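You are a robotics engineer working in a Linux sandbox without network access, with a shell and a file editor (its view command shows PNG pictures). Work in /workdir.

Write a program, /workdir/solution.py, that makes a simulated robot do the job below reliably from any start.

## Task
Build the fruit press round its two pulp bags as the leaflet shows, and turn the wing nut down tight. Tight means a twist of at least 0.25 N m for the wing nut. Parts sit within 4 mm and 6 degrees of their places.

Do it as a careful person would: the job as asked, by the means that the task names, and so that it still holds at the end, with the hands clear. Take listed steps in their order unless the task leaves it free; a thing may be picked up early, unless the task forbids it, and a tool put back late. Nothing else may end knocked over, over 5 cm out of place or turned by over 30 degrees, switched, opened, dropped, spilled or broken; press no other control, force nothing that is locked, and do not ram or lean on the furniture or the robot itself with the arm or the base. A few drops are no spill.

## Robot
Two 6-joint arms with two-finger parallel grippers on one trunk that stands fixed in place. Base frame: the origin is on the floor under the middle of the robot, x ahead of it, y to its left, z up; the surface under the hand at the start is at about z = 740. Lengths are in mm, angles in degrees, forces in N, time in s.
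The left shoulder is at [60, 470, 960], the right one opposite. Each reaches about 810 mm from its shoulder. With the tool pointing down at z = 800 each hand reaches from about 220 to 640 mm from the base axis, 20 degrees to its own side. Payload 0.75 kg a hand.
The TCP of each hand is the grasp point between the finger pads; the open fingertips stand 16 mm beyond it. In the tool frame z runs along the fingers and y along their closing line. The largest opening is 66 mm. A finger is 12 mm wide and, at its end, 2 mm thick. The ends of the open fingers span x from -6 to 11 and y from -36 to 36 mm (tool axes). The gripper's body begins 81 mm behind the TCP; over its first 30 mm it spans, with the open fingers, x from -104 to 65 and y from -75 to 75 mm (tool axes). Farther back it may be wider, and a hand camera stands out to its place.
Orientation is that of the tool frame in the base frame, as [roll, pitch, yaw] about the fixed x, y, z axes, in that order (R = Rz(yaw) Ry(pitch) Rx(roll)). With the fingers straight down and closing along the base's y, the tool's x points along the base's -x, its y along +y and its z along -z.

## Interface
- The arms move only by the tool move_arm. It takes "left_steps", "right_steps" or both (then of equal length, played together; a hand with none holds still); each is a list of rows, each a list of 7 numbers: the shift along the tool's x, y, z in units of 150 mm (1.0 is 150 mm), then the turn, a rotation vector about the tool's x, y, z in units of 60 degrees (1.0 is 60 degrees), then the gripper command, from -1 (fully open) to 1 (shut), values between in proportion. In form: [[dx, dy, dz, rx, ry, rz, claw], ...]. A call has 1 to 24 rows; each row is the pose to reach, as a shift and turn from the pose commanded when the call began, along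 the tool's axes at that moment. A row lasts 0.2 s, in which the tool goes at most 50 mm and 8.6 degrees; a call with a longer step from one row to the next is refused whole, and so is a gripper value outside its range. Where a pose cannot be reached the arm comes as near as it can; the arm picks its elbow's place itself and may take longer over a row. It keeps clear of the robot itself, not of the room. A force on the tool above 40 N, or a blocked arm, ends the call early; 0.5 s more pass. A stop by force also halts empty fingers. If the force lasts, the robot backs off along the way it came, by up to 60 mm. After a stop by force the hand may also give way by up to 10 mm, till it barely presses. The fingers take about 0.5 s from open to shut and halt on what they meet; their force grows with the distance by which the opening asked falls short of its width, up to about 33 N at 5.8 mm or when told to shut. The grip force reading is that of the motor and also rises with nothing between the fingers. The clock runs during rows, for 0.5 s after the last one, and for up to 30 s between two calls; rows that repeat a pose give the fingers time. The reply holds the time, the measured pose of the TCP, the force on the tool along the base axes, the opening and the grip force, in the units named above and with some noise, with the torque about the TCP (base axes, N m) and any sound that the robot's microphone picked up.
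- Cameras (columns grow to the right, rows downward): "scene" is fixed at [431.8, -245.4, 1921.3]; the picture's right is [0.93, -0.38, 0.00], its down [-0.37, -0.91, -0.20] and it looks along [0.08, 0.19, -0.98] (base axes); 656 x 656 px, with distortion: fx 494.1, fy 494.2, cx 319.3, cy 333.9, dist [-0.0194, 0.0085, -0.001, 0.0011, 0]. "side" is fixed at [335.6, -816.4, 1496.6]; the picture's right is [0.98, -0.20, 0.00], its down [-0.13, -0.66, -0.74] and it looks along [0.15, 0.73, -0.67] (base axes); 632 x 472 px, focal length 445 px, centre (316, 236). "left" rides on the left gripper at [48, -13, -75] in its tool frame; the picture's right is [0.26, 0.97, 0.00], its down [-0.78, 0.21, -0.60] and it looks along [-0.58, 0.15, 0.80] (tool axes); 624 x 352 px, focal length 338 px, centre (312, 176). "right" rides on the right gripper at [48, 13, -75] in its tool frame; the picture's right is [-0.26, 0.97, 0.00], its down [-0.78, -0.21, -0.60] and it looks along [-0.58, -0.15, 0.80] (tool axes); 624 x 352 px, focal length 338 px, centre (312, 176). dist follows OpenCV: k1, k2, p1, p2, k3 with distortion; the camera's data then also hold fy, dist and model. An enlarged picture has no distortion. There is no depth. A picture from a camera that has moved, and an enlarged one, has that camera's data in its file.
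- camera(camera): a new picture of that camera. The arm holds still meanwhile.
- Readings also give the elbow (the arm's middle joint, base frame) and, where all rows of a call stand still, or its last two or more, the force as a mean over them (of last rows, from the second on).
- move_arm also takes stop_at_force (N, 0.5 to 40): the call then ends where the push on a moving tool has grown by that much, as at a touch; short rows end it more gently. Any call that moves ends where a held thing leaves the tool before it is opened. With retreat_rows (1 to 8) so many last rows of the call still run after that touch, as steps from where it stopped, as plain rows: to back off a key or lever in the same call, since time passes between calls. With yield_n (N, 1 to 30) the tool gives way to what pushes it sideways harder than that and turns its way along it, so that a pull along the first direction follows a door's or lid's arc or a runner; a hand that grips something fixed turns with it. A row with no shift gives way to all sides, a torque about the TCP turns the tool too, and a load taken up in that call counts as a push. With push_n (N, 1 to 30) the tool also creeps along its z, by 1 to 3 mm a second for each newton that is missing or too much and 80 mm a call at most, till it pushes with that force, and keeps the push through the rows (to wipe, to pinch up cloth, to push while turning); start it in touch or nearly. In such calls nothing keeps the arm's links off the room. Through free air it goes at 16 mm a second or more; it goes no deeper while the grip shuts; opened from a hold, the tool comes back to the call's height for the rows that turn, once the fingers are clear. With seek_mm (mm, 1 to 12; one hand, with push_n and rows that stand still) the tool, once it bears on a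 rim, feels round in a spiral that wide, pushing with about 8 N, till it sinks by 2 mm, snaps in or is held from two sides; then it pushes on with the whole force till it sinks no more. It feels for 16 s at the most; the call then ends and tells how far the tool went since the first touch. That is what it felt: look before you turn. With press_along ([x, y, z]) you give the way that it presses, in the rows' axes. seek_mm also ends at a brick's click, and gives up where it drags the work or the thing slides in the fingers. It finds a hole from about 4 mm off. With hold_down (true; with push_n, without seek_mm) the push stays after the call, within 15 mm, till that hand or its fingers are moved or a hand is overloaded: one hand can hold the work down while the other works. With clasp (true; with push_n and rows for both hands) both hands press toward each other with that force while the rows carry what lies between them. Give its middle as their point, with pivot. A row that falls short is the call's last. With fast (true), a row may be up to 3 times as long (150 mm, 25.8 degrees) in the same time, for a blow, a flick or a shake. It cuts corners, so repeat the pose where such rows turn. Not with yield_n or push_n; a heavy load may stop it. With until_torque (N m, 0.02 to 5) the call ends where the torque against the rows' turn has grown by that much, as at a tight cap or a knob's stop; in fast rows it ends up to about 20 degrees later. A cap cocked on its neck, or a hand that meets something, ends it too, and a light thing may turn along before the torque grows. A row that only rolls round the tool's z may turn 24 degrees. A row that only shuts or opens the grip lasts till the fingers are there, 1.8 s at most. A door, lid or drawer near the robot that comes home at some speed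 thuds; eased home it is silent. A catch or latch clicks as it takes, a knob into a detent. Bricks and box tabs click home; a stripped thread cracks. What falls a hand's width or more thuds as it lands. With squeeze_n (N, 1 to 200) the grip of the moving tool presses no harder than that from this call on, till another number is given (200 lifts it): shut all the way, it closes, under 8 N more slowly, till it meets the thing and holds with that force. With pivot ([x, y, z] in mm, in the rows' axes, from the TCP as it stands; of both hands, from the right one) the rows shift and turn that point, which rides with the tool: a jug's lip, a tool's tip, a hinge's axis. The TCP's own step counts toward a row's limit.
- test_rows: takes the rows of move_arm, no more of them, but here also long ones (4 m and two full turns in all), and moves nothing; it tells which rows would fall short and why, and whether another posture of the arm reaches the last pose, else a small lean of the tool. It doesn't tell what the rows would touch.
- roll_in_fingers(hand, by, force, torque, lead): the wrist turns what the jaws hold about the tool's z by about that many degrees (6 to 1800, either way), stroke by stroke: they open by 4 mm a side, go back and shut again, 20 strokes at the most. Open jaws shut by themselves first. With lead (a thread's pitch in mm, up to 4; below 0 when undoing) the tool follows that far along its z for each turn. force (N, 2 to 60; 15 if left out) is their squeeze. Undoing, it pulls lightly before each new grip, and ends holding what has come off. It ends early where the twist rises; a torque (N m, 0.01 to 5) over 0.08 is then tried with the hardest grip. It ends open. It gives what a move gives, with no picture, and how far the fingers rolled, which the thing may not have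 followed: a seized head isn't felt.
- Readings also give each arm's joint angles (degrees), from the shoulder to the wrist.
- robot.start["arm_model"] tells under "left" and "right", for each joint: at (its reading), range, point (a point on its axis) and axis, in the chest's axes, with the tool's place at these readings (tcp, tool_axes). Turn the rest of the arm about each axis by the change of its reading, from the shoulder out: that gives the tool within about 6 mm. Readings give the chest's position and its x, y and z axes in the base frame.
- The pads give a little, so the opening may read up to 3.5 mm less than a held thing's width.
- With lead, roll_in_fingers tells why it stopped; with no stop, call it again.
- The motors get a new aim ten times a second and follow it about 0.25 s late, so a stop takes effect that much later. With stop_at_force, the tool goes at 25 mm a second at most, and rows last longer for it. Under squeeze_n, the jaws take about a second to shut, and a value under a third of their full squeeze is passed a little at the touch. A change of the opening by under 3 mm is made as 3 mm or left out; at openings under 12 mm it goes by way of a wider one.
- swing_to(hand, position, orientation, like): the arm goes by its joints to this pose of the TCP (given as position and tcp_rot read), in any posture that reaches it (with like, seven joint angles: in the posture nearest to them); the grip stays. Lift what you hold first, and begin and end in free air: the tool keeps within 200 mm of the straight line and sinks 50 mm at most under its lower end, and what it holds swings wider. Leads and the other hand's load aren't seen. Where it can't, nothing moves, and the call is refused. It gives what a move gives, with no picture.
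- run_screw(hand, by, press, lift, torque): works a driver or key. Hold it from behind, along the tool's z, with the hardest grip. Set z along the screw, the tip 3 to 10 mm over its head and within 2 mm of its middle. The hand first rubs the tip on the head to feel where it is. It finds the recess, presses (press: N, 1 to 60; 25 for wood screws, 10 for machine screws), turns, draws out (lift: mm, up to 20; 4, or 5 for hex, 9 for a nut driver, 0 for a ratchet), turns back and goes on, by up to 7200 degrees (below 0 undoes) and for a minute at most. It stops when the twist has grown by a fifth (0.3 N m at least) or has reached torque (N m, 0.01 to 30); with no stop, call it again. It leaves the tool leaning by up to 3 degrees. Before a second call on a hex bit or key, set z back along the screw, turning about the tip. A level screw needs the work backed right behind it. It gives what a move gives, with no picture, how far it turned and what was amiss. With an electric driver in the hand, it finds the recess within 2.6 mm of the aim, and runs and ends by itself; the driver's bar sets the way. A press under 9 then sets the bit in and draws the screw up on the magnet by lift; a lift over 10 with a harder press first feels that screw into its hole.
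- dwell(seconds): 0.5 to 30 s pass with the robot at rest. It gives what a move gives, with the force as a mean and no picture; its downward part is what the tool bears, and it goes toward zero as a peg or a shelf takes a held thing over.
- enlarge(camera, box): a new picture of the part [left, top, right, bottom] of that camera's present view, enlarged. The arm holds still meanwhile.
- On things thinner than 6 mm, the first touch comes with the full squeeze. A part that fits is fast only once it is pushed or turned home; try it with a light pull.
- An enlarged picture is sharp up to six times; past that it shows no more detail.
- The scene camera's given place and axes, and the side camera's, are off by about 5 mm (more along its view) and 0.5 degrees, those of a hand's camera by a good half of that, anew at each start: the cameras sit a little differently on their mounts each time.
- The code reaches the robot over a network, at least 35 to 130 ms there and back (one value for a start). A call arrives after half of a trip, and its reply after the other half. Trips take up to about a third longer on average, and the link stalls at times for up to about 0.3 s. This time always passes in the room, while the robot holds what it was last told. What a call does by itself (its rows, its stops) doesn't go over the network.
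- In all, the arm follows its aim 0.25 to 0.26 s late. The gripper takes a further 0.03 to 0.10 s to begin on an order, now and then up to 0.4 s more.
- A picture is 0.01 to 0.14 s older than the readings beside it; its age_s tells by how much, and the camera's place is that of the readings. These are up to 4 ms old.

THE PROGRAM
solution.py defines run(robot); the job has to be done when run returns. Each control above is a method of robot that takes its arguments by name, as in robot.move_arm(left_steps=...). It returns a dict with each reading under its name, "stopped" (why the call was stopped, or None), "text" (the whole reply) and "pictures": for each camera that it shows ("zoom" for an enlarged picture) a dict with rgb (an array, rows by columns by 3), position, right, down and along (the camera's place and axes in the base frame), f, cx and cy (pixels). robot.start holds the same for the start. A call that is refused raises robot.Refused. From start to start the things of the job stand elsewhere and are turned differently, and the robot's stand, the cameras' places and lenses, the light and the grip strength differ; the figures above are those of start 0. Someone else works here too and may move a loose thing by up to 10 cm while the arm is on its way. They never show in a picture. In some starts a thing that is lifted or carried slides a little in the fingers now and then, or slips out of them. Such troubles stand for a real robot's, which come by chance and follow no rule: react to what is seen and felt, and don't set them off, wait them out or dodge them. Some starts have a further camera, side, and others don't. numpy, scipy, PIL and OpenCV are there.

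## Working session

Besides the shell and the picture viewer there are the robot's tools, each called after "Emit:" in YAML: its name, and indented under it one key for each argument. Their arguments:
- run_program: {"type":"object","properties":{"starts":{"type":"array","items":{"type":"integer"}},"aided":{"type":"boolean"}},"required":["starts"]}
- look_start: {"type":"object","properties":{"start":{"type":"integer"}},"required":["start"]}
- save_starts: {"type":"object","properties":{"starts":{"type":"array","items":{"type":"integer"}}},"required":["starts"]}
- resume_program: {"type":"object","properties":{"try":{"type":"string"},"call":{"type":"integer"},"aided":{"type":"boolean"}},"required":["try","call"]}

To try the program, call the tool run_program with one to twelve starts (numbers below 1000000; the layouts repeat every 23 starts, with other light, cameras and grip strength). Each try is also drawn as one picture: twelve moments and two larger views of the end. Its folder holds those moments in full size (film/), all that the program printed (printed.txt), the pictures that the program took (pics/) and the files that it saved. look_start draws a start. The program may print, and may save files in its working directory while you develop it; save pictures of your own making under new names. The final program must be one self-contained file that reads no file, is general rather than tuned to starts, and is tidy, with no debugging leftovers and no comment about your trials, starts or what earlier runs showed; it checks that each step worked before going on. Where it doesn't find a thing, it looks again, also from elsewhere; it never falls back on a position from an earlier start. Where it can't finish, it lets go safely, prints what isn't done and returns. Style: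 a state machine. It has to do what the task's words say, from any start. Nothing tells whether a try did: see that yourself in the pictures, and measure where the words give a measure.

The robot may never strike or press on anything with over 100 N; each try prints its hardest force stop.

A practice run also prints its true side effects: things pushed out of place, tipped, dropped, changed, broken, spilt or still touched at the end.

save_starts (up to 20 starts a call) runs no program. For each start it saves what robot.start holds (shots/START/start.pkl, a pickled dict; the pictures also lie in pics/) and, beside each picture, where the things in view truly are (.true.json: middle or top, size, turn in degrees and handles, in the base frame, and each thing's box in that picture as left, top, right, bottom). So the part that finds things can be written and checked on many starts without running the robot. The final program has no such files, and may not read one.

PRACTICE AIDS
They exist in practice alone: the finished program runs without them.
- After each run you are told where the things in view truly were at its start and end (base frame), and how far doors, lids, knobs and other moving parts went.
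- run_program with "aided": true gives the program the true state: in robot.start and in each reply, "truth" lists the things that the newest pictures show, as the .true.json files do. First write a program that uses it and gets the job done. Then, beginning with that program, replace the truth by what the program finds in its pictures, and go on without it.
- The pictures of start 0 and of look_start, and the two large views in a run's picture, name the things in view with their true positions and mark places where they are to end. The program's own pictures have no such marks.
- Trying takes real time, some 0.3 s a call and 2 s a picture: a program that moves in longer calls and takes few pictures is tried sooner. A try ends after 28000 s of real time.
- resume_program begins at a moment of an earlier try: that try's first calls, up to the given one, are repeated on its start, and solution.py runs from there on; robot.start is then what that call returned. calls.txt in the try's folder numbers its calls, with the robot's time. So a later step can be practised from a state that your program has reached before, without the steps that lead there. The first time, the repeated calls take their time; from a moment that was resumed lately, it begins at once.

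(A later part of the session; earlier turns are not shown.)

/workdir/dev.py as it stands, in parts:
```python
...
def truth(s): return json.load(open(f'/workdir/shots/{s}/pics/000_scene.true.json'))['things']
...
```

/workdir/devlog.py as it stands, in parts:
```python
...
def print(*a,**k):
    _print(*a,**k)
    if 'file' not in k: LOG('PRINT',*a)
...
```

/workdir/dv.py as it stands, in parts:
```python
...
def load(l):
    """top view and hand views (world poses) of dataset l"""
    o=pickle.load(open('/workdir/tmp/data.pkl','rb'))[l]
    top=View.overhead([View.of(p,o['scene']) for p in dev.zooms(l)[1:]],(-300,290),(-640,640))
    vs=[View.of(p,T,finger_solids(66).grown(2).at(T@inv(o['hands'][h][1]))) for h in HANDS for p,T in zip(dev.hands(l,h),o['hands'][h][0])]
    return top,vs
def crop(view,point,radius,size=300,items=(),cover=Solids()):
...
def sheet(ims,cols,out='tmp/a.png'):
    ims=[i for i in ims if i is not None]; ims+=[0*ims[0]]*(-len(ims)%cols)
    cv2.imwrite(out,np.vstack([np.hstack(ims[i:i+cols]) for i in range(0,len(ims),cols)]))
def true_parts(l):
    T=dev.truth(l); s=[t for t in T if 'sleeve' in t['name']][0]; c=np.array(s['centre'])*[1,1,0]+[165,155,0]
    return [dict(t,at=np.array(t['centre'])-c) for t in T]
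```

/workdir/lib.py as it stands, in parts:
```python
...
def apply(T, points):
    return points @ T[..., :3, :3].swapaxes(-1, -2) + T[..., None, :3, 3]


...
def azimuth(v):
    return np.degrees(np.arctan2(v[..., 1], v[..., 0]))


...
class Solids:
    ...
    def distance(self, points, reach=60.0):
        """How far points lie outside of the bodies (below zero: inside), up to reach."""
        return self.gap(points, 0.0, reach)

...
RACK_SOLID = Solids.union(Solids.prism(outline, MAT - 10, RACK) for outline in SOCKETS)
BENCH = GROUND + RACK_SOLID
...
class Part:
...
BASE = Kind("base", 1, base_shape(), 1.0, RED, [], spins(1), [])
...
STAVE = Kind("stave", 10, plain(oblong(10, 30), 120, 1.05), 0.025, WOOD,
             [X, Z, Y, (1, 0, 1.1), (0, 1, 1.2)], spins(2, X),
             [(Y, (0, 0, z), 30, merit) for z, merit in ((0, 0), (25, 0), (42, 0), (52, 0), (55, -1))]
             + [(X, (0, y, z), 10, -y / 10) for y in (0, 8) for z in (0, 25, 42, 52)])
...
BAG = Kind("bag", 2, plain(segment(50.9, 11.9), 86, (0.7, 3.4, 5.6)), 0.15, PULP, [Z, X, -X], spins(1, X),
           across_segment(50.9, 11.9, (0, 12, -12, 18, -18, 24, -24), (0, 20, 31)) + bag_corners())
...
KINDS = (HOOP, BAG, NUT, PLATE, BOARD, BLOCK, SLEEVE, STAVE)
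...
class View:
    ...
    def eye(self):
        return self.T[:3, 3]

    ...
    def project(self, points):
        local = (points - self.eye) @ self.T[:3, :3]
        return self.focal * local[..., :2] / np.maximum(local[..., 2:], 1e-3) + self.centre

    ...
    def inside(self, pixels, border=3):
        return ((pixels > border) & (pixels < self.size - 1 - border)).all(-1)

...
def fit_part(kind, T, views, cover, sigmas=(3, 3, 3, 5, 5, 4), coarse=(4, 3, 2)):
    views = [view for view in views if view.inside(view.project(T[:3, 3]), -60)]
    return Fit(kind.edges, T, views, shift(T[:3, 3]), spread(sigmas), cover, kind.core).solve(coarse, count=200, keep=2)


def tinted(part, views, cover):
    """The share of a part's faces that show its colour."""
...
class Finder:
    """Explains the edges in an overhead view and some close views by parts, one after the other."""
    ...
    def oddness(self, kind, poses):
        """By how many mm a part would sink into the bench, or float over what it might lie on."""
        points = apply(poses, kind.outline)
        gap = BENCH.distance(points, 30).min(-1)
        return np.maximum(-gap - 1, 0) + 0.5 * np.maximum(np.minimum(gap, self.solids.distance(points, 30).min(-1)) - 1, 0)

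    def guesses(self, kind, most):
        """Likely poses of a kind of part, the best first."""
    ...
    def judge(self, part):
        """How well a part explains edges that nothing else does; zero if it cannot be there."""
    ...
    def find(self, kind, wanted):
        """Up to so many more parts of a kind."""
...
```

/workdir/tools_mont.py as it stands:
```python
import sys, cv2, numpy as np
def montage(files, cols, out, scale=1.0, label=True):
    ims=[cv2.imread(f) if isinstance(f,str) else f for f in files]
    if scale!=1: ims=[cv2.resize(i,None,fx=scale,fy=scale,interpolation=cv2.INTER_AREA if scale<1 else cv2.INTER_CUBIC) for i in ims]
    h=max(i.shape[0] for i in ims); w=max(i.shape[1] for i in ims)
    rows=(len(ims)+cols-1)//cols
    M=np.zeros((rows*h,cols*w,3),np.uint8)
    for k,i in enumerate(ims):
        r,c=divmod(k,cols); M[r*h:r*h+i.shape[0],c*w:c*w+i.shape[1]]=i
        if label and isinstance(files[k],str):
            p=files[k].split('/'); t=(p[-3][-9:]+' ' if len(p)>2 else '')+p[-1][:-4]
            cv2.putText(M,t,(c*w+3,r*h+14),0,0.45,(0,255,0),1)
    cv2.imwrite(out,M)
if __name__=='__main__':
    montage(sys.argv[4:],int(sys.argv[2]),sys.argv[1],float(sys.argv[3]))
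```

```bash
cd /workdir && cat > tmp/r1.py <<'E'
from dv import *
data=pickle.load(open('tmp/data.pkl','rb'))
ims=[]
for l in (1,10,4,7,9,16,19):
    o=data[l]; base=o['hands']['right'][2].base; sh=apply(base,np.array([[60,-470,960.]]))[0]
    P=pickle.load(open(f'tmp/parts{l}.pkl','rb'))
    for n,T,q in P:
        if n=='bag' and abs(T[2,2])<.7:
            d=T[:3,3]-sh; print(l,T[:3,3].round(),'x.z',T[2,0].round(2),'y.z',T[2,1].round(2),'z.z',T[2,2].round(2),'axis az',round((azimuth(T[:3,2])+90)%180-90),'radial az',round(azimuth(d)),'dist',round(np.hypot(*d[:2])),'q',round(q,2),'sh',sh.round())
print(data[1].keys())
E
./py tmp/r1.py; sed -n 60,200p dv.py; cat tmp/t18.py; cat tmp/p1.py
```

```text
1 [ -30. -477.  759.] x.z -0.98 y.z -0.15 z.z -0.1 axis az -44 radial az 2 dist 478 q 0.53 sh [-507. -495.  960.]
10 [  31. -493.  761.] x.z -1.0 y.z 0.04 z.z -0.08 axis az 86 radial az -6 dist 511 q 0.6 sh [-477. -438.  960.]
4 [ 174. -315.  763.] x.z 1.0 y.z -0.01 z.z -0.05 axis az 9 radial az 13 dist 623 q 0.62 sh [-434. -450.  960.]
7 [ 173. -350.  762.] x.z 1.0 y.z -0.0 z.z -0.05 axis az 16 radial az 9 dist 636 q 0.61 sh [-455. -447.  960.]
16 [ 165. -271.  760.] x.z -1.0 y.z 0.05 z.z 0.08 axis az 46 radial az 15 dist 652 q 0.55 sh [-465. -436.  960.]
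19 [ 168. -341.  769.] x.z 0.99 y.z 0.08 z.z 0.06 axis az 36 radial az 10 dist 640 q 0.63 sh [-463. -450.  960.]
dict_keys(['base', 'scene', 'hands'])
                J=np.hstack([pu,np.radians(np.cross(le,pu)),Js]); W=J.T*(weight/(.25+(.25*scale)**2)/4)
                H+=W@J; g+=W@offset
            A=np.linalg.inv(H[:6,:6]); Hs+=H[6:,6:]-H[6:,:6]@A@H[:6,6:]; gs+=g[6:]-H[6:,:6]@A@g[:6]
        d=np.linalg.solve(Hs,gs)
        for n,x in zip(names,d): p[n]+=x
        if verbose and it in (0,rounds-1): print('q',np.mean(Q).round(3),' '.join(f'{n}={p[n]:.2f}'+(f'({s:.2f})' if s>.15 else '') for n,s in zip(names,np.sqrt(np.diag(np.linalg.inv(Hs))))))
    return p

def load(l):
    """top view and hand views (world poses) of dataset l"""
    o=pickle.load(open('/workdir/tmp/data.pkl','rb'))[l]
    top=View.overhead([View.of(p,o['scene']) for p in dev.zooms(l)[1:]],(-300,290),(-640,640))
    vs=[View.of(p,T,finger_solids(66).grown(2).at(T@inv(o['hands'][h][1]))) for h in HANDS for p,T in zip(dev.hands(l,h),o['hands'][h][0])]
    return top,vs
def crop(view,point,radius,size=300,items=(),cover=Solids()):
    d=np.linalg.norm(point-view.eye); c=view.project(np.asarray(point,float)); k=size/(2*radius*view.focal/d)
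    if not view.inside(c,5): return None
    M=np.array([[k,0,size/2-k*c[0]],[0,k,size/2-k*c[1]]]); im=cv2.warpAffine((255*(unshade(view)/255)**.75).astype(np.uint8),M,(size,size),flags=cv2.INTER_CUBIC)
    for it in items:
        e,col=it[:2]; e=e[view.shown(e,it[2] if len(it)>2 else cover)]
        for a,b in zip(view.project(e.points-.5*e.halves),view.project(e.points+.5*e.halves)):
            cv2.line(im,tuple(((M@[*a,1])*16).astype(int).tolist()),tuple(((M@[*b,1])*16).astype(int).tolist()),col,1,cv2.LINE_AA,4)
    return im
def sheet(ims,cols,out='tmp/a.png'):
    ims=[i for i in ims if i is not None]; ims+=[0*ims[0]]*(-len(ims)%cols)
    cv2.imwrite(out,np.vstack([np.hstack(ims[i:i+cols]) for i in range(0,len(ims),cols)]))
def true_parts(l):
    T=dev.truth(l); s=[t for t in T if 'sleeve' in t['name']][0]; c=np.array(s['centre'])*[1,1,0]+[165,155,0]
    return [dict(t,at=np.array(t['centre'])-c) for t in T]
from dv import *
import sys
def one(l):
    top,vs=load(l); tp=true_parts(l); t=time.process_time()
    F=Finder(top,vs,[]); [F.find(k,k.count) for k in KINDS]; parts=F.parts; out=f'{l} {time.process_time()-t:.0f}s '
    for k in KINDS:
        ps=[p for p in parts if p.kind is k]; ts=[t_ for t_ in tp if k.name in t_['name']]
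        out+=' '+k.name[:2]
        for p in ps:
            d=min([np.linalg.norm(t_['at']-p.middle) for t_ in ts]+[99])
            if k is not STAVE or d>3.5 or p.quality<.55: out+=f' {p.quality*100:.0f}'+(f'(d{d:.0f})' if d>3.5 and (len(ts)==k.count or d<20) else '')
        for t_ in ts:
            if min([np.linalg.norm(t_['at']-p.middle) for p in ps]+[99])>8: out+=f" MISS{t_['at'].round().astype(int).tolist()}t{t_['tilt']}".replace(', ',',')
        if len(ps)<k.count: out+=f' n={len(ps)}'
    cv2.imwrite(f'tmp/f{l}.png',cv2.rotate(draw(top,[(p.kind.edges.at(p.pose),(0,255,0),p.solids.grown(-1)) for p in parts],1),cv2.ROTATE_90_COUNTERCLOCKWISE))
    pickle.dump([(p.kind.name,p.pose,p.quality) for p in parts],open(f'tmp/parts{l}.pkl','wb'))
    return out
from multiprocessing import Pool
for o in Pool(2).imap(one,list(map(int,sys.argv[1:])) or range(23)): print(o)
from dv import *
import sys
K={k.name:k for k in KINDS}
class R: pass
def setup(l):
    o=pickle.load(open('/workdir/tmp/data.pkl','rb'))[l]; r=R(); r.start=dev.start(l)
    arms=[Arm(r,h) for h in HANDS]
    for a in arms: c=o['hands'][a.hand][2]; a.calibration.base=c.base; a.calibration.values=c.values; a.q=PARKED.copy()
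    loose=[Part(K[n],T,q) for n,T,q in pickle.load(open(f'tmp/parts{l}.pkl','rb')) if q>.5]
    for p in loose: p.pose=shift(max(0,-GROUND.distance(p.points,5).min()-1)*Z)@p.pose
    return arms,loose
def one(l):
    arms,loose=setup(l); built=[]; out=f'{l}:'; t=time.process_time()
    for job in LEAFLET:
        parts=[p for p in loose if p.kind is job.kind]
        sur=lambda but:STANDS+bodies(p for p in loose+built if p is not but)
        V={a:job.values(a,sur(None)) for a in arms}; tk=None
        for tag,st,su in (('',SQUARE,sur),('~',ASKEW,sur),('!',ASKEW[:1],lambda but:sur(but).grown(-3))):
            if parts and not tk: tk=plan_picking(arms,parts,job,V,su,st); tg=tag
        if tk: loose.remove(tk.part); out+=f' {job.kind.name[:2]}{tk.arm.hand[0].upper()}{tg}{">"*tk.passed}{tk.score:.0f}'
        else: out+=f' {job.kind.name[:2]}'+('-FAIL' if parts else '?')+(''.join(a.hand[0] for a in arms if np.isfinite(job.values(a,sur(None))).any()) if parts else '')
        if not tk and parts and job.kind is STAVE and len(parts)<3: out+=str([(p.middle.round().tolist(),round(p.quality,2)) for p in parts]).replace('np.float64','')
        built.append(Part(job.kind,job.goal))
    return out+f' {time.process_time()-t:.0f}s'
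if __name__=='__main__':
    for k in KINDS: t=time.process_time(); print(k.name,Grasps.of(k).poses.shape[:2],round(time.process_time()-t,2),end='; ')
    print()
    from multiprocessing import Pool
    for o in Pool(2).imap(one,list(map(int,sys.argv[1:])) or range(23)): print(o)
```

```bash
cd /workdir && cat > tmp/r2.py <<'E'
from dv import *
ims=[]
for l,p in ((1,(-30,-477)),(10,(31,-493)),(4,(174,-315)),(7,(173,-350)),(9,(152,-136)),(16,(165,-271)),(19,(168,-341))):
    top,vs=load(l); P=np.array([*p,760.])
    a=crop(top,P,130,220); cv2.putText(a,str(l),(4,16),0,.6,(255,255,255),2); ims.append(a)
for l,p in ((1,(-30,-477)),(10,(31,-493)),(4,(174,-315)),(7,(173,-350)),(9,(152,-136)),(16,(165,-271)),(19,(168,-341))):
    top,vs=load(l); P=np.array([*p,760.])
    v=min((v for v in vs if v.inside(v.project(P),30)),key=lambda v:np.linalg.norm(v.eye-P)); ims.append(crop(v,P,110,220))
sheet(ims,7)
E
./py tmp/r2.py
```

```text
(no output)
```

View /workdir/tmp/a.png

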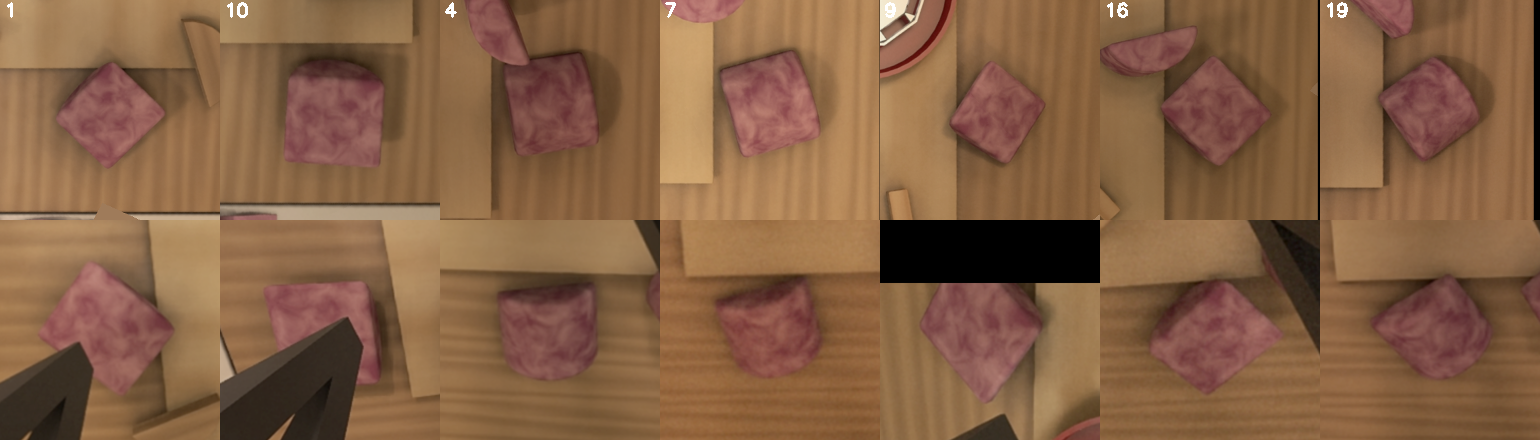

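```bash
cd /workdir && for s in 10 1 19 16; do echo "== $s"; W=175 ./lg 18 $s | grep -v "cam \|pan q\|cal \|survey" | awk '/PICK bag/{n=14} n>0{print; n--}' | grep -v "swing\|SURVEY\|RECOVER" | head -24; done
```

```text
== 10
68s c58 PICK bag take bag[32 -494 759] right w20 pad[-11 38 -25] dir[0.89,-0.06,-0.45] q[-12 37 135 -10 -56 88] way[-39 -54 20] score 2.9 skew 0
80s c59 jaws r 30 -> 30.0 force 0.1
84s c60 PRINT PICK: the right arm did not get where it was sent
94s c73 glide l 5mm miss [0.6 -1.3 1.6] F [-7 4 0] open 65.9
97s c76 glide l 9mm miss [-1.6 -0.5 1.8] F [-3 1 1] open 65.9
100s c79 glide l 7mm miss [-0.2 -0.8 3.7] F [1 1 3] open 65.9
147s c115 PICK bag take bag[31 -493 761] right w20 pad[-11 38 0] dir[0.89,-0.08,-0.46] q[-6 37 135 -2 -55 86] way[-57 28 29] score 2.7 skew 0
157s c116 jaws r 30 -> 30.0 force 0.1
162s c118 glide r 12mm miss [4.9 -0.5 1.9] F [-4 -0 -7] open 30.0
162s c119 fit1 take bag q0.55 views [48] d [2.2 -3.4 -1.8 1.8 -2.9 0.3] at [33.5 -496.5 758.9]
164s c120 glide r 41mm miss [2.3 -1.5 -4.3] F [-2 0 5] open 30.0
164s c121 fit2 take bag q0.59 views [48,49] d [1.4 -1.3 -1 0.8 -2.4 -2.2] at [32.6 -494.4 759.7]
165s c122 STOPPED move_arm stopped in row 4 (right hand): the force on the tool passed its limit at 40 N (the readings are from after the stop); the commanded pose is now the 
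165s c122 PRINT PICK: the right arm stopped: stopped in row 4 (right hand): the force on the tool passed its limit at 40 N (the readings are from after the stop); the commande
166s c123 jaws r 30 -> 30.0 force 0.1
168s c124 glide r 74mm miss [0.4 0.7 4.2] F [4 -0 -8] open 30.0
236s c180 PICK bag take bag[31 -494 759] right w20 pad[-12 41 -26] dir[0.85,0.27,-0.45] q[-25 38 128 130 54 -73] way[-59 -19 32] score 1.4 skew 0
246s c181 jaws r 30 -> 30.0 force 0.1
252s c183 glide r 7mm miss [1.5 -4.5 3.7] F [3 -2 -8] open 30.0
252s c184 fit3 take bag q0.69 views [73] d [1.2 -1.8 -0.3 2.7 -2.4 0.6] at [32.6 -496.1 758.6]
254s c185 glide r 40mm miss [5.9 -5.1 3 ] F [-3 2 5] open 30.0
254s c186 fit4 take bag q0.71 views [73,74] d [2 -1.7 -0.4 2.8 -2.8 0.5] at [33.4 -496 758.6]
256s c187 STOPPED move_arm stopped in row 5 (right hand): the force on the tool passed its limit at 40 N (the readings are from after the stop); the commanded pose is now the 
256s c187 PRINT PICK: the right arm stopped: stopped in row 5 (right hand): the force on the tool passed its limit at 40 N (the readings are from after the stop); the commande
== 1
69s c57 PICK bag take bag[-30 -476 760] right w20 pad[-13 41 -26] dir[0.5,0.81,-0.3] q[-27 53 97 83 74 -57] way[-35 -57 21] score -0.2 skew 0
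80s c58 jaws r 30 -> 30.0 force 0.1
85s c60 glide r 0mm miss [2.9 5.3 2.5] F [4 -1 -1] open 30.0
85s c61 fit1 take bag q0.72 views [25] d [1.6 -0.4 -0 1.5 0.9 -0.1] at [-28.9 -476.8 759.5]
86s c62 glide r 21mm miss [4.3 -18.2 16.4] F [-14 -2 29] open 30.0
86s c63 fit2 take bag q0.71 views [25,26] d [2.2 -0.5 -0.1 1.9 1.2 -0 ] at [-28.3 -476.8 759.4]
88s c64 STOPPED move_arm stopped in row 5 (right hand): the force on the tool passed its limit at 40 N (the readings are from after the stop); the commanded pose is now the me
88s c64 PRINT PICK: the right arm stopped: stopped in row 5 (right hand): the force on the tool passed its limit at 40 N (the readings are from after the stop); the commanded 
99s c76 glide l 6mm miss [1.9 0.5 0.3] F [-4 3 1] open 65.9
154s c118 PICK bag take bag[-30 -476 759] right w20 pad[-13 41 -26] dir[0.51,0.8,-0.3] q[-27 53 98 84 74 -58] way[-36 -56 21] score -4.6 skew 0
164s c119 jaws r 30 -> 30.0 force 0.1
170s c121 glide r 4mm miss [-0.6 -2.1 2.4] F [2 -3 2] open 30.0
170s c122 fit3 take bag q0.69 views [50] d [2.5 -0.3 0.9 1.5 0.8 0.2] at [-27.8 -476.7 759.7]
171s c123 glide r 33mm miss [7.1 -13.5 15.6] F [-8 0 18] open 30.0
171s c124 fit4 take bag q0.72 views [50,51] d [2.8 -0.2 0.8 1.7 1.1 0.2] at [-27.4 -476.6 759.6]
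173s c125 glide r 30mm miss [11.7 -24 26.4] F [-10 -3 34] open 30.0
175s c126 STOPPED move_arm stopped in row 4 (right hand): the force on the tool passed its limit at 43 N (the readings are from after the stop); the commanded pose is now the 
175s c126 PRINT PICK: the right arm stopped: stopped in row 4 (right hand): the force on the tool passed its limit at 43 N (the readings are from after the stop); the commande
176s c127 jaws r 30 -> 30.0 force 0.0
178s c128 glide r 68mm miss [-2.5 5.5 -2.6] F [6 -4 -6] open 30.0
248s c183 PICK bag take bag[-31 -476 759] right w20 pad[-13 41 -26] dir[0.51,0.81,-0.3] q[-27 53 98 83 74 -56] way[-36 -57 21] score -10.1 skew 0
259s c184 jaws r 30 -> 30.0 force 0.0
264s c186 glide r 8mm miss [6.8 1 5.1] F [5 -5 -6] open 30.0
264s c187 fit5 take bag q0.67 views [75] d [2.2 -0.5 0.4 1.4 0.6 0.5] at [-28.6 -476.5 759.7]
== 19
67s c57 PICK bag take bag[169 -341 768] right w43 pad[5 -0 33] dir[0.52,0.59,-0.61] q[-7 52 78 83 42 -10] way[-50 -22 44] score -0.9 skew 0
82s c58 jaws r 53 -> 52.9 force 0.1
87s c60 glide r 1mm miss [-0.1 0.4 3 ] F [-6 1 3] open 52.9
87s c61 fit1 take bag q0.62 views [25] d [0 1 0.6 -3.6 1.2 -1.2] at [168.9 -340.3 768.4]
89s c62 glide r 36mm miss [0.3 2.8 1.7] F [-9 1 4] open 52.9
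89s c63 fit2 take bag q0.62 views [25,26] d [1.7 0.3 -0.5 -2 0.7 -0.2] at [170.6 -341 767.3]
91s c64 glide r 38mm miss [1.1 2.7 1.8] F [-8 2 4] open 52.9
92s c65 glide r 3mm miss [-1.6 0.9 1.3] F [11 -2 -6] open 52.9
93s c66 glide r 3mm miss [1 0.8 -0.6] F [-9 1 5] open 52.9
94s c67 jaws r 0 -> 45.3 force 19.2
96s c68 glide r 79mm miss [2.4 -0.1 9.3] F [11 0 -7] open 39.6
96s c69 fit3 <genexpr> bag q0.67 views [27] d [2.3 4.6 5.4 16.1 -4.9 0.8] at [175.2 -338.2 839 ]
96s c69 fit4 <genexpr> bag q0.72 views [27] d [3.2 4.8 3.8 16.5 -5.3 0.8] at [174.9 -338.1 839.3]
148s c105 PICK bag take bag[55 -376 795] right w39 pad[0 -0 0] dir[-0.16,-0.09,-0.98] q[7 54 54 3 83 -20] way[-9 -5 69] score 8.8 skew 0
149s c106 jaws r 49 -> 48.3 force 0.1
152s c108 glide r 1mm miss [0.7 -0.5 0.6] F [-11 -1 -0] open 48.3
152s c109 fit11 take bag q0.32 views [34] d [6.9 16.2 -1.5 -4.2 6.5 -8.8] at [61.7 -359.9 793.5]
153s c110 glide r 36mm miss [-0.3 0.6 -0.5] F [-8 -1 2] open 48.3
153s c111 fit12 take bag q0.27 views [34,35] d [10.7 20.3 1.2 -6.2 9.7 -3.8] at [65.6 -355.8 796.2]
153s c111 PRINT PICK: the bag is not where it was
153s c111 FINISH bag 
163s c113 PRINT not done: bag,bag,board,board,block,block,plate,nut
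163s c113 {'move_arm': 261,'enlarge': 24,'camera': 34}
== 16
72s c58 PICK bag take bag[87 -213 795] right w37 pad[-1 -18 31] dir[0.92,0.2,-0.34] q[27 39 109 29 -38 -15] way[0 0 70] score -16.0 skew 0
83s c59 jaws r 47 -> 46.9 force 0.1
88s c61 glide r 2mm miss [-2 3.1 3.4] F [-4 -1 4] open 46.9
88s c62 fit1 take bag q0.00 views [25] d [-0 0 0 0 0 0] at [86.6 -212.6 795.4]
90s c63 glide r 38mm miss [-0.4 0.9 -0.1] F [-6 -2 4] open 46.9
90s c64 fit2 take bag q0.71 views [25,26] d [-0.6 -0.7 1 -0.7 -0.7 -0.3] at [86 -213.3 796.5]
92s c65 glide r 31mm miss [0.1 2.3 2.2] F [-5 -3 4] open 46.9
92s c66 glide r 4mm miss [1 -1.1 0.8] F [1 0 2] open 46.9
94s c67 jaws r 0 -> 38.1 force 26.1
96s c68 glide r 72mm miss [0.4 -1.6 2.3] F [1 1 -8] open 38.1
96s c69 fit3 <genexpr> bag q0.79 views [27] d [-0.7 -1.1 -1.7 -0.3 2.8 0.9] at [84 -215.4 868.1]
96s c69 fit4 <genexpr> bag q0.79 views [27] d [-0.5 -0.2 -1.3 0.3 3 1.2] at [85.1 -215.7 868.4]
96s c69 CARRY bag 
126s c97 PICK bag take bag[166 -271 758] right w29 pad[-10 32 25] dir[0.69,-0.4,-0.6] q[30 65 53 121 -50 21] way[-41 13 55] score -3.1 skew 0
129s c98 jaws r 39 -> 38.8 force 0.2
137s c101 glide r 4mm miss [-0.3 -1.9 0 ] F [10 7 -4] open 38.8
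137s c102 fit9 take bag q0.70 views [40] d [-2.3 -0.3 1.2 -5.5 1.6 -0.9] at [164.2 -271.1 759.5]
138s c103 glide r 36mm miss [-1.1 1.6 -1.9] F [-11 -8 3] open 38.8
138s c104 fit10 take bag q0.67 views [40,41] d [-2.2 1.3 2.6 -6.3 3.4 -1.7] at [164.3 -269.5 760.9]
138s c104 PRINT PICK: a pose is out of the right arm's reach
140s c105 jaws r 47 -> 46.9 force 0.1
142s c106 glide r 73mm miss [-1.3 0.7 3.1] F [-0 -1 -4] open 46.9
221s c162 PICK bag take bag[167 -271 759] right w29 pad[-10 32 24] dir[0.76,-0.34,-0.56] q[30 64 56 -66 49 24] way[-41 13 55] score -6.7 skew 0
234s c163 jaws r 39 -> 38.8 force 0.1
```

```bash
cd /workdir && sed -i 's/F=Finder(top,vs,\[\])/F=Finder(top,vs,[Part(BASE,np.eye(4))])/; s/parts=F.parts;/parts=F.parts[1:];/' tmp/t18.py && time ./py tmp/t18.py
```

```text
0 8s  ho 75 ba 63 70 nu 67 pl 78 bo 61 64 bl 67 64 sl 55 st MISS[8,178,781]t90 n=9
1 8s  ho 78 ba 69 53 nu 78 pl 82 bo 78 68 bl 76 72 sl 61 st MISS[67,353,802]t41 MISS[111,296,757]t90 n=8
2 9s  ho 78 ba 63 MISS[128,-255,793]t15 n=1 nu 73 pl 76 bo 70 75 bl 70 75 sl 54 st MISS[65,348,801]t38 n=9
3 8s  ho 74 ba 61 70 nu 78 pl 77 bo 70 79 bl 75 72 sl 62 st MISS[39,184,781]t90 n=9
4 8s  ho 76 ba 69 62 nu 77 pl 80 bo 73 74 bl 78 69 sl 59 st 48(d99) MISS[-224,131,752]t90
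5 8s  ho 76 ba 66 66 nu 68 pl 64 bo 76 72 bl 69 65 sl 63 st MISS[10,217,781]t90 MISS[-45,135,757]t90 n=8
6 6s  ho 73 ba 67 67 nu 76 pl 77 bo 69 64 bl 61 71 sl 59 st
7 8s  ho 75 ba 61 68 nu 71 pl 72 bo 68 72 bl 75 80 sl 58 st 52(d6) MISS[5,304,812]t0 n=9
8 8s  ho 74 ba 75 68(d5) nu 80 pl 74 bo 69 67 bl 77 64 sl 63 st 68(d4) 54(d30) 46(d53) MISS[67,181,781]t90 MISS[69,354,801]t39 MISS[105,367,757]t90 n=9
9 8s  ho 66 ba 67 MISS[152,-136,763]t90 n=1 nu 69 pl 73 bo 72 61 bl 73 54 sl 59 st MISS[1,136,757]t90 n=9
10 8s  ho 77 ba 68 60 nu 77 pl 78 bo 70 78 bl 82 72 sl 62 st 71(d10) 52(d4) MISS[8,491,745]t90
11 8s  ho 75 ba 62 68 nu 75 pl 68 bo 66 60 bl 72 78 sl 57 st 50(d12) MISS[138,350,765]t109 MISS[38,376,767]t90 MISS[107,403,759]t95 n=8
12 7s  ho 72 ba 70 67 nu 76 pl 80 bo 73 76 bl 67 69 sl 57 st MISS[9,183,781]t90 n=9
13 7s  ho 61 ba 68 68 nu 71 pl 75 bo 74 64 bl 79 72 sl 60 st MISS[-90,192,776]t90 MISS[93,362,800]t50 n=8
14 6s  ho 75 ba 60 71 nu 81 pl 78 bo 78 75 bl 79 80 sl 61 st 76(d5)
15 7s  ho 78 ba 71 68 nu 78 pl 80 bo 73 75 bl 74 75 sl 63 st MISS[131,180,751]t90 n=9
16 7s  ho 78 ba 65 55 nu 76 pl 76 bo 76 75 bl 59 76 sl 56 st MISS[-43,145,757]t90 MISS[64,383,757]t90 n=8
17 8s  ho 70 ba 67 MISS[127,-173,793]t15 n=1 nu 80 pl 74 bo 68 73 bl 72 78 sl 60 st 51(d9) 49(d7) MISS[-120,197,776]t109
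18 8s  ho 76 ba 68 MISS[98,-384,795]t0 n=1 nu 72 pl 74 bo 76 73 bl 75 74 sl 57 st 46(d4) MISS[-4,322,767]t90 n=9
19 6s  ho 73 ba 63(d4) 61 nu 76 pl 70 bo 72 75 bl 78 76 sl 55 st
20 8s  ho 72 ba 74 72 nu 80 pl 80 bo 69 69 bl 77 71 sl 61 st 57(d19) MISS[-66,413,757]t90 MISS[5,509,755]t90 n=9
21 5s  ho 78 ba 71 61 nu 78 pl 84 bo 78 65 bl 72 75 sl 60 st 71(d4)
22 6s  ho 70 ba 69 59 nu 75 pl 77 bo 70 74 bl 77 62 sl 62 st 45 MISS[-2,355,802]t41 MISS[31,130,757]t90 MISS[9,195,767]t90 n=7
real	1m39.758s
user	3m9.038s
sys	0m1.157s
```

```bash
cd /workdir && cat > tmp/r3.py <<'E'
import cv2,sys,numpy as np
ims=[]
for l in map(int,sys.argv[1:]):
    im=cv2.imread(f'tmp/f{l}.png'); c=im[90:730,40:760]; c=cv2.resize(c,None,fx=.72,fy=.72,interpolation=cv2.INTER_AREA); cv2.putText(c,str(l),(4,20),0,.7,(255,255,255),2); ims.append(c)
ims+=[0*ims[0]]*(-len(ims)%3)
cv2.imwrite('tmp/a.png',np.vstack([np.hstack(ims[i:i+3]) for i in range(0,len(ims),3)]))
E
python tmp/r3.py 1 5 8 11 16 22; git -C /workdir status 2>/dev/null | head -1; diff <(sed -n '/^class Finder/,$p' tmp/src_v1/35_finder.py) <(sed -n '/^class Finder/,$p' src/35_finder.py)
```

```text
9c9
<         self.claim(LANDMARKS + TABLE_EDGES)
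---
>         self.claim(BENCH_EDGES + TABLE_EDGES, bodies(parts))
13c13
<     def claim(self, edges):
---
>     def claim(self, edges, cover):
15c15
<             shown = edges[view.shown(edges, (STANDS + self.solids).grown(-1))]
---
>             shown = edges[view.shown(edges, (RACK_SOLID + cover).grown(-1))]
22c22
<         self.claim(part.kind.edges.at(part.pose))
---
>         self.claim(part.edges, self.solids)
32c32
<         top, known, random = self.top, STANDS + self.solids, np.random.default_rng(0)
---
>         top, known, random = self.top, RACK_SOLID + self.solids, np.random.default_rng(0)
51c51
<                 views = [view for view in self.views if view is top or view.sees(T[:3, 3], PRESS)]
---
>                 views = [view for view in self.views if view is top or view.sees(T[:3, 3], self.parts[0].solids)]
59,60c59,60
<         cover = STANDS + self.solids
<         if (FIXTURES + self.solids).distance(part.points, 0).clip(-6, -2).mean() < -2.25:
---
>         cover = RACK_SOLID + self.solids
>         if (BENCH + self.solids).distance(part.points, 0).clip(-6, -2).mean() < -2.25:
64c64
<         edges, support, count = part.kind.edges.at(part.pose), 0.0, 15.0
---
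>         edges, support, count = part.edges, 0.0, 15.0
66c66
<             shown = edges[view.shown(edges, cover + part.solids.grown(-0.8))]
---
>             shown = edges[view.shown(edges, cover + part.core)]
80c80
<             if hidden > 0.75 or (FIXTURES.distance(apply(T, kind.points), 0) < -4).mean() > 0.3:
---
>             if hidden > 0.75 or ((BENCH + self.parts[0].solids).distance(apply(T, kind.points), 0) < -4).mean() > 0.3:
82c82
<             part = Part(kind, fit_part(kind, T, self.views, STANDS + self.solids).pose)
---
>             part = Part(kind, fit_part(kind, T, self.views, RACK_SOLID + self.solids).pose)
```

View /workdir/tmp/a.png

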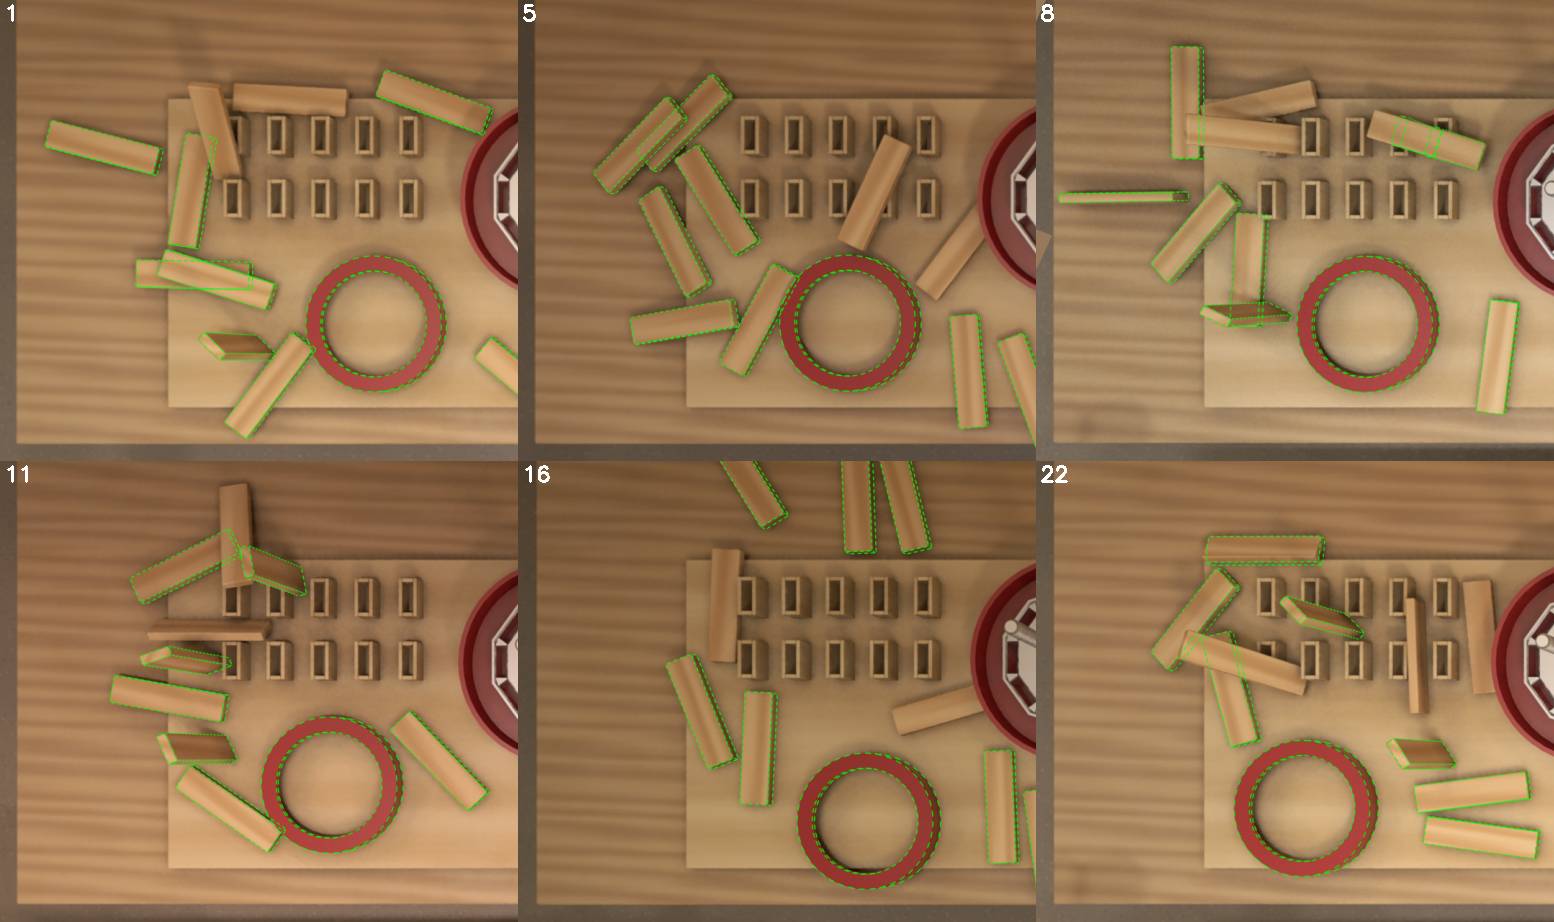

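```bash
cd /workdir && cat > tmp/r4.py <<'E'
from dv import *
import sys
def one(l):
    top,vs=load(l); tp=true_parts(l)
    F=Finder(top,vs,[Part(BASE,np.eye(4))]); [F.find(k,k.count) for k in KINDS]; out=''
    for k in (STAVE,BAG):
      miss=[t for t in tp if k.name in t['name'] and min([np.linalg.norm(t['at']-p.middle) for p in F.parts if p.kind is k]+[99])>8]
      if not miss: continue
      G=F.guesses(k,40)
      for t in miss:
        out+=f"{l} {k.name} {t['at'].round()} t{t['tilt']} "
        d=[np.linalg.norm(top.project(T[:3,3])-top.project(t['at']))/1.3 for T in G]
        for i in [i for i in range(len(G)) if d[i]<15][:2]:
            f=fit_part(k,G[i],F.views,RACK_SOLID+F.solids); p=Part(k,f.pose)
            out+=f"| #{i} d{np.linalg.norm(G[i][:3,3]-t['at']):.0f}>{np.linalg.norm(p.middle-t['at']):.0f} q{f.quality:.2f} j{F.judge(p):.2f} sink{(BENCH+F.solids).distance(p.points,0).clip(-6,-2).mean():.2f} tint{tinted(p,F.views,RACK_SOLID+F.solids):.2f} odd{F.oddness(k,p.pose):.0f} "
        out+='\n'
    return out
from multiprocessing import Pool
for o in Pool(2).imap(one,[0,1,2,3,5,8,9,11,13,16,17,18,20,22]): print(o,end='')
E
./py tmp/r4.py; python -c "
import dev; print([t for t in dev.truth(1) if 'stave' in t['name']][:1])"
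```

```text
0 stave [  8. 178. 781.] t90 | #1 d1>0 q0.74 j0.70 sink-2.00 tint1.00 odd0 
1 stave [ 67. 353. 802.] t41 | #207 d7>10 q0.40 j0.36 sink-2.00 tint1.00 odd0 | #239 d7>10 q0.39 j0.30 sink-2.02 tint1.00 odd4 
1 stave [111. 296. 757.] t90 | #10 d3>1 q0.75 j0.70 sink-2.00 tint1.00 odd0 | #113 d45>40 q0.34 j0.30 sink-2.00 tint1.00 odd2 
2 stave [ 65. 348. 801.] t38 | #285 d13>13 q0.44 j0.28 sink-2.23 tint0.99 odd10 | #360 d18>15 q0.35 j0.30 sink-2.08 tint1.00 odd4 
2 bag [ 128. -255.  793.] t15 | #0 d3>1 q0.69 j0.62 sink-2.00 tint0.89 odd0 | #1 d34>31 q0.32 j0.28 sink-2.00 tint0.60 odd0 
3 stave [ 39. 184. 781.] t90 | #150 d30>33 q0.37 j0.29 sink-2.04 tint0.99 odd5 | #210 d29>29 q0.36 j0.30 sink-2.05 tint0.99 odd5 
5 stave [ 10. 217. 781.] t90 
5 stave [-45. 135. 757.] t90 | #0 d6>0 q0.84 j0.82 sink-2.00 tint0.99 odd0 | #210 d51>49 q0.25 j0.23 sink-2.00 tint0.93 odd0 
8 stave [ 67. 181. 781.] t90 | #15 d37>36 q0.41 j0.00 sink-2.28 tint0.97 odd6 | #19 d34>34 q0.41 j0.00 sink-2.37 tint0.98 odd8 
8 stave [ 69. 354. 801.] t39 | #258 d22>23 q0.45 j0.39 sink-2.08 tint0.99 odd3 | #262 d12>6 q0.43 j0.00 sink-2.53 tint0.99 odd6 
8 stave [105. 367. 757.] t90 | #8 d7>3 q0.57 j0.00 sink-2.26 tint1.00 odd4 
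9 stave [  1. 136. 757.] t90 
9 bag [ 152. -136.  763.] t90 | #0 d7>6 q0.38 j0.33 sink-2.00 tint0.66 odd3 | #1 d11>9 q0.39 j0.24 sink-2.22 tint0.68 odd13 
11 stave [138. 350. 765.] t109 | #205 d47>46 q0.31 j0.27 sink-2.00 tint0.99 odd0 | #221 d47>47 q0.29 j0.26 sink-2.00 tint0.99 odd0 
11 stave [ 38. 376. 767.] t90 | #79 d49>50 q0.44 j0.25 sink-2.00 tint0.99 odd0 | #83 d56>53 q0.43 j0.31 sink-2.17 tint0.99 odd8 
11 stave [107. 403. 759.] t95 
13 stave [-90. 192. 776.] t90 | #0 d5>1 q0.77 j0.71 sink-2.00 tint0.99 odd0 | #174 d35>34 q0.29 j0.26 sink-2.00 tint0.96 odd0 
13 stave [ 93. 362. 800.] t50 | #50 d3>6 q0.42 j0.34 sink-2.00 tint1.00 odd3 | #127 d23>24 q0.36 j0.26 sink-2.00 tint1.00 odd8 
16 stave [-43. 145. 757.] t90 | #0 d3>1 q0.82 j0.79 sink-2.00 tint1.00 odd0 | #177 d45>40 q0.34 j0.24 sink-2.19 tint0.91 odd9 
16 stave [ 64. 383. 757.] t90 | #1 d1>1 q0.85 j0.80 sink-2.00 tint1.00 odd0 
17 stave [-120.  197.  776.] t109 | #62 d37>33 q0.34 j0.12 sink-2.07 tint0.92 odd3 | #70 d35>36 q0.28 j0.14 sink-2.03 tint0.97 odd0 
17 bag [ 127. -173.  793.] t15 | #0 d7>2 q0.71 j0.67 sink-2.00 tint0.85 odd0 | #2 d25>25 q0.31 j0.29 sink-2.00 tint0.76 odd0 
18 stave [ -4. 322. 767.] t90 | #122 d50>53 q0.34 j0.29 sink-2.00 tint1.00 odd2 | #123 d49>49 q0.31 j0.28 sink-2.00 tint1.00 odd0 
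18 bag [  98. -384.  795.] t0 | #0 d3>1 q0.74 j0.69 sink-2.00 tint0.87 odd0 
20 stave [-66. 413. 757.] t90 | #112 d59>56 q0.40 j0.28 sink-2.00 tint0.99 odd3 | #201 d56>58 q0.38 j0.33 sink-2.00 tint0.99 odd0 
20 stave [  5. 509. 755.] t90 | #115 d66>63 q0.66 j0.19 sink-2.01 tint0.98 odd0 | #134 d63>62 q0.67 j0.23 sink-2.02 tint0.98 odd0 
22 stave [ -2. 355. 802.] t41 | #144 d10>11 q0.49 j0.37 sink-2.09 tint0.99 odd6 | #212 d22>23 q0.45 j0.32 sink-2.01 tint0.99 odd3 
22 stave [ 31. 130. 757.] t90 
22 stave [  9. 195. 767.] t90 | #41 d46>45 q0.43 j0.34 sink-2.00 tint1.00 odd1 | #139 d48>48 q0.43 j0.35 sink-2.00 tint1.00 odd0 
[{'name': 'stave', 'centre': [633.0, 531.0, 745.0], 'size': [10.0, 30.0, 120.0], 'yaw': -12.0, 'tilt': 90, 'foot_top_z': [740.0, 750.0], 'box': [280, 132, 299, 177]}]
```

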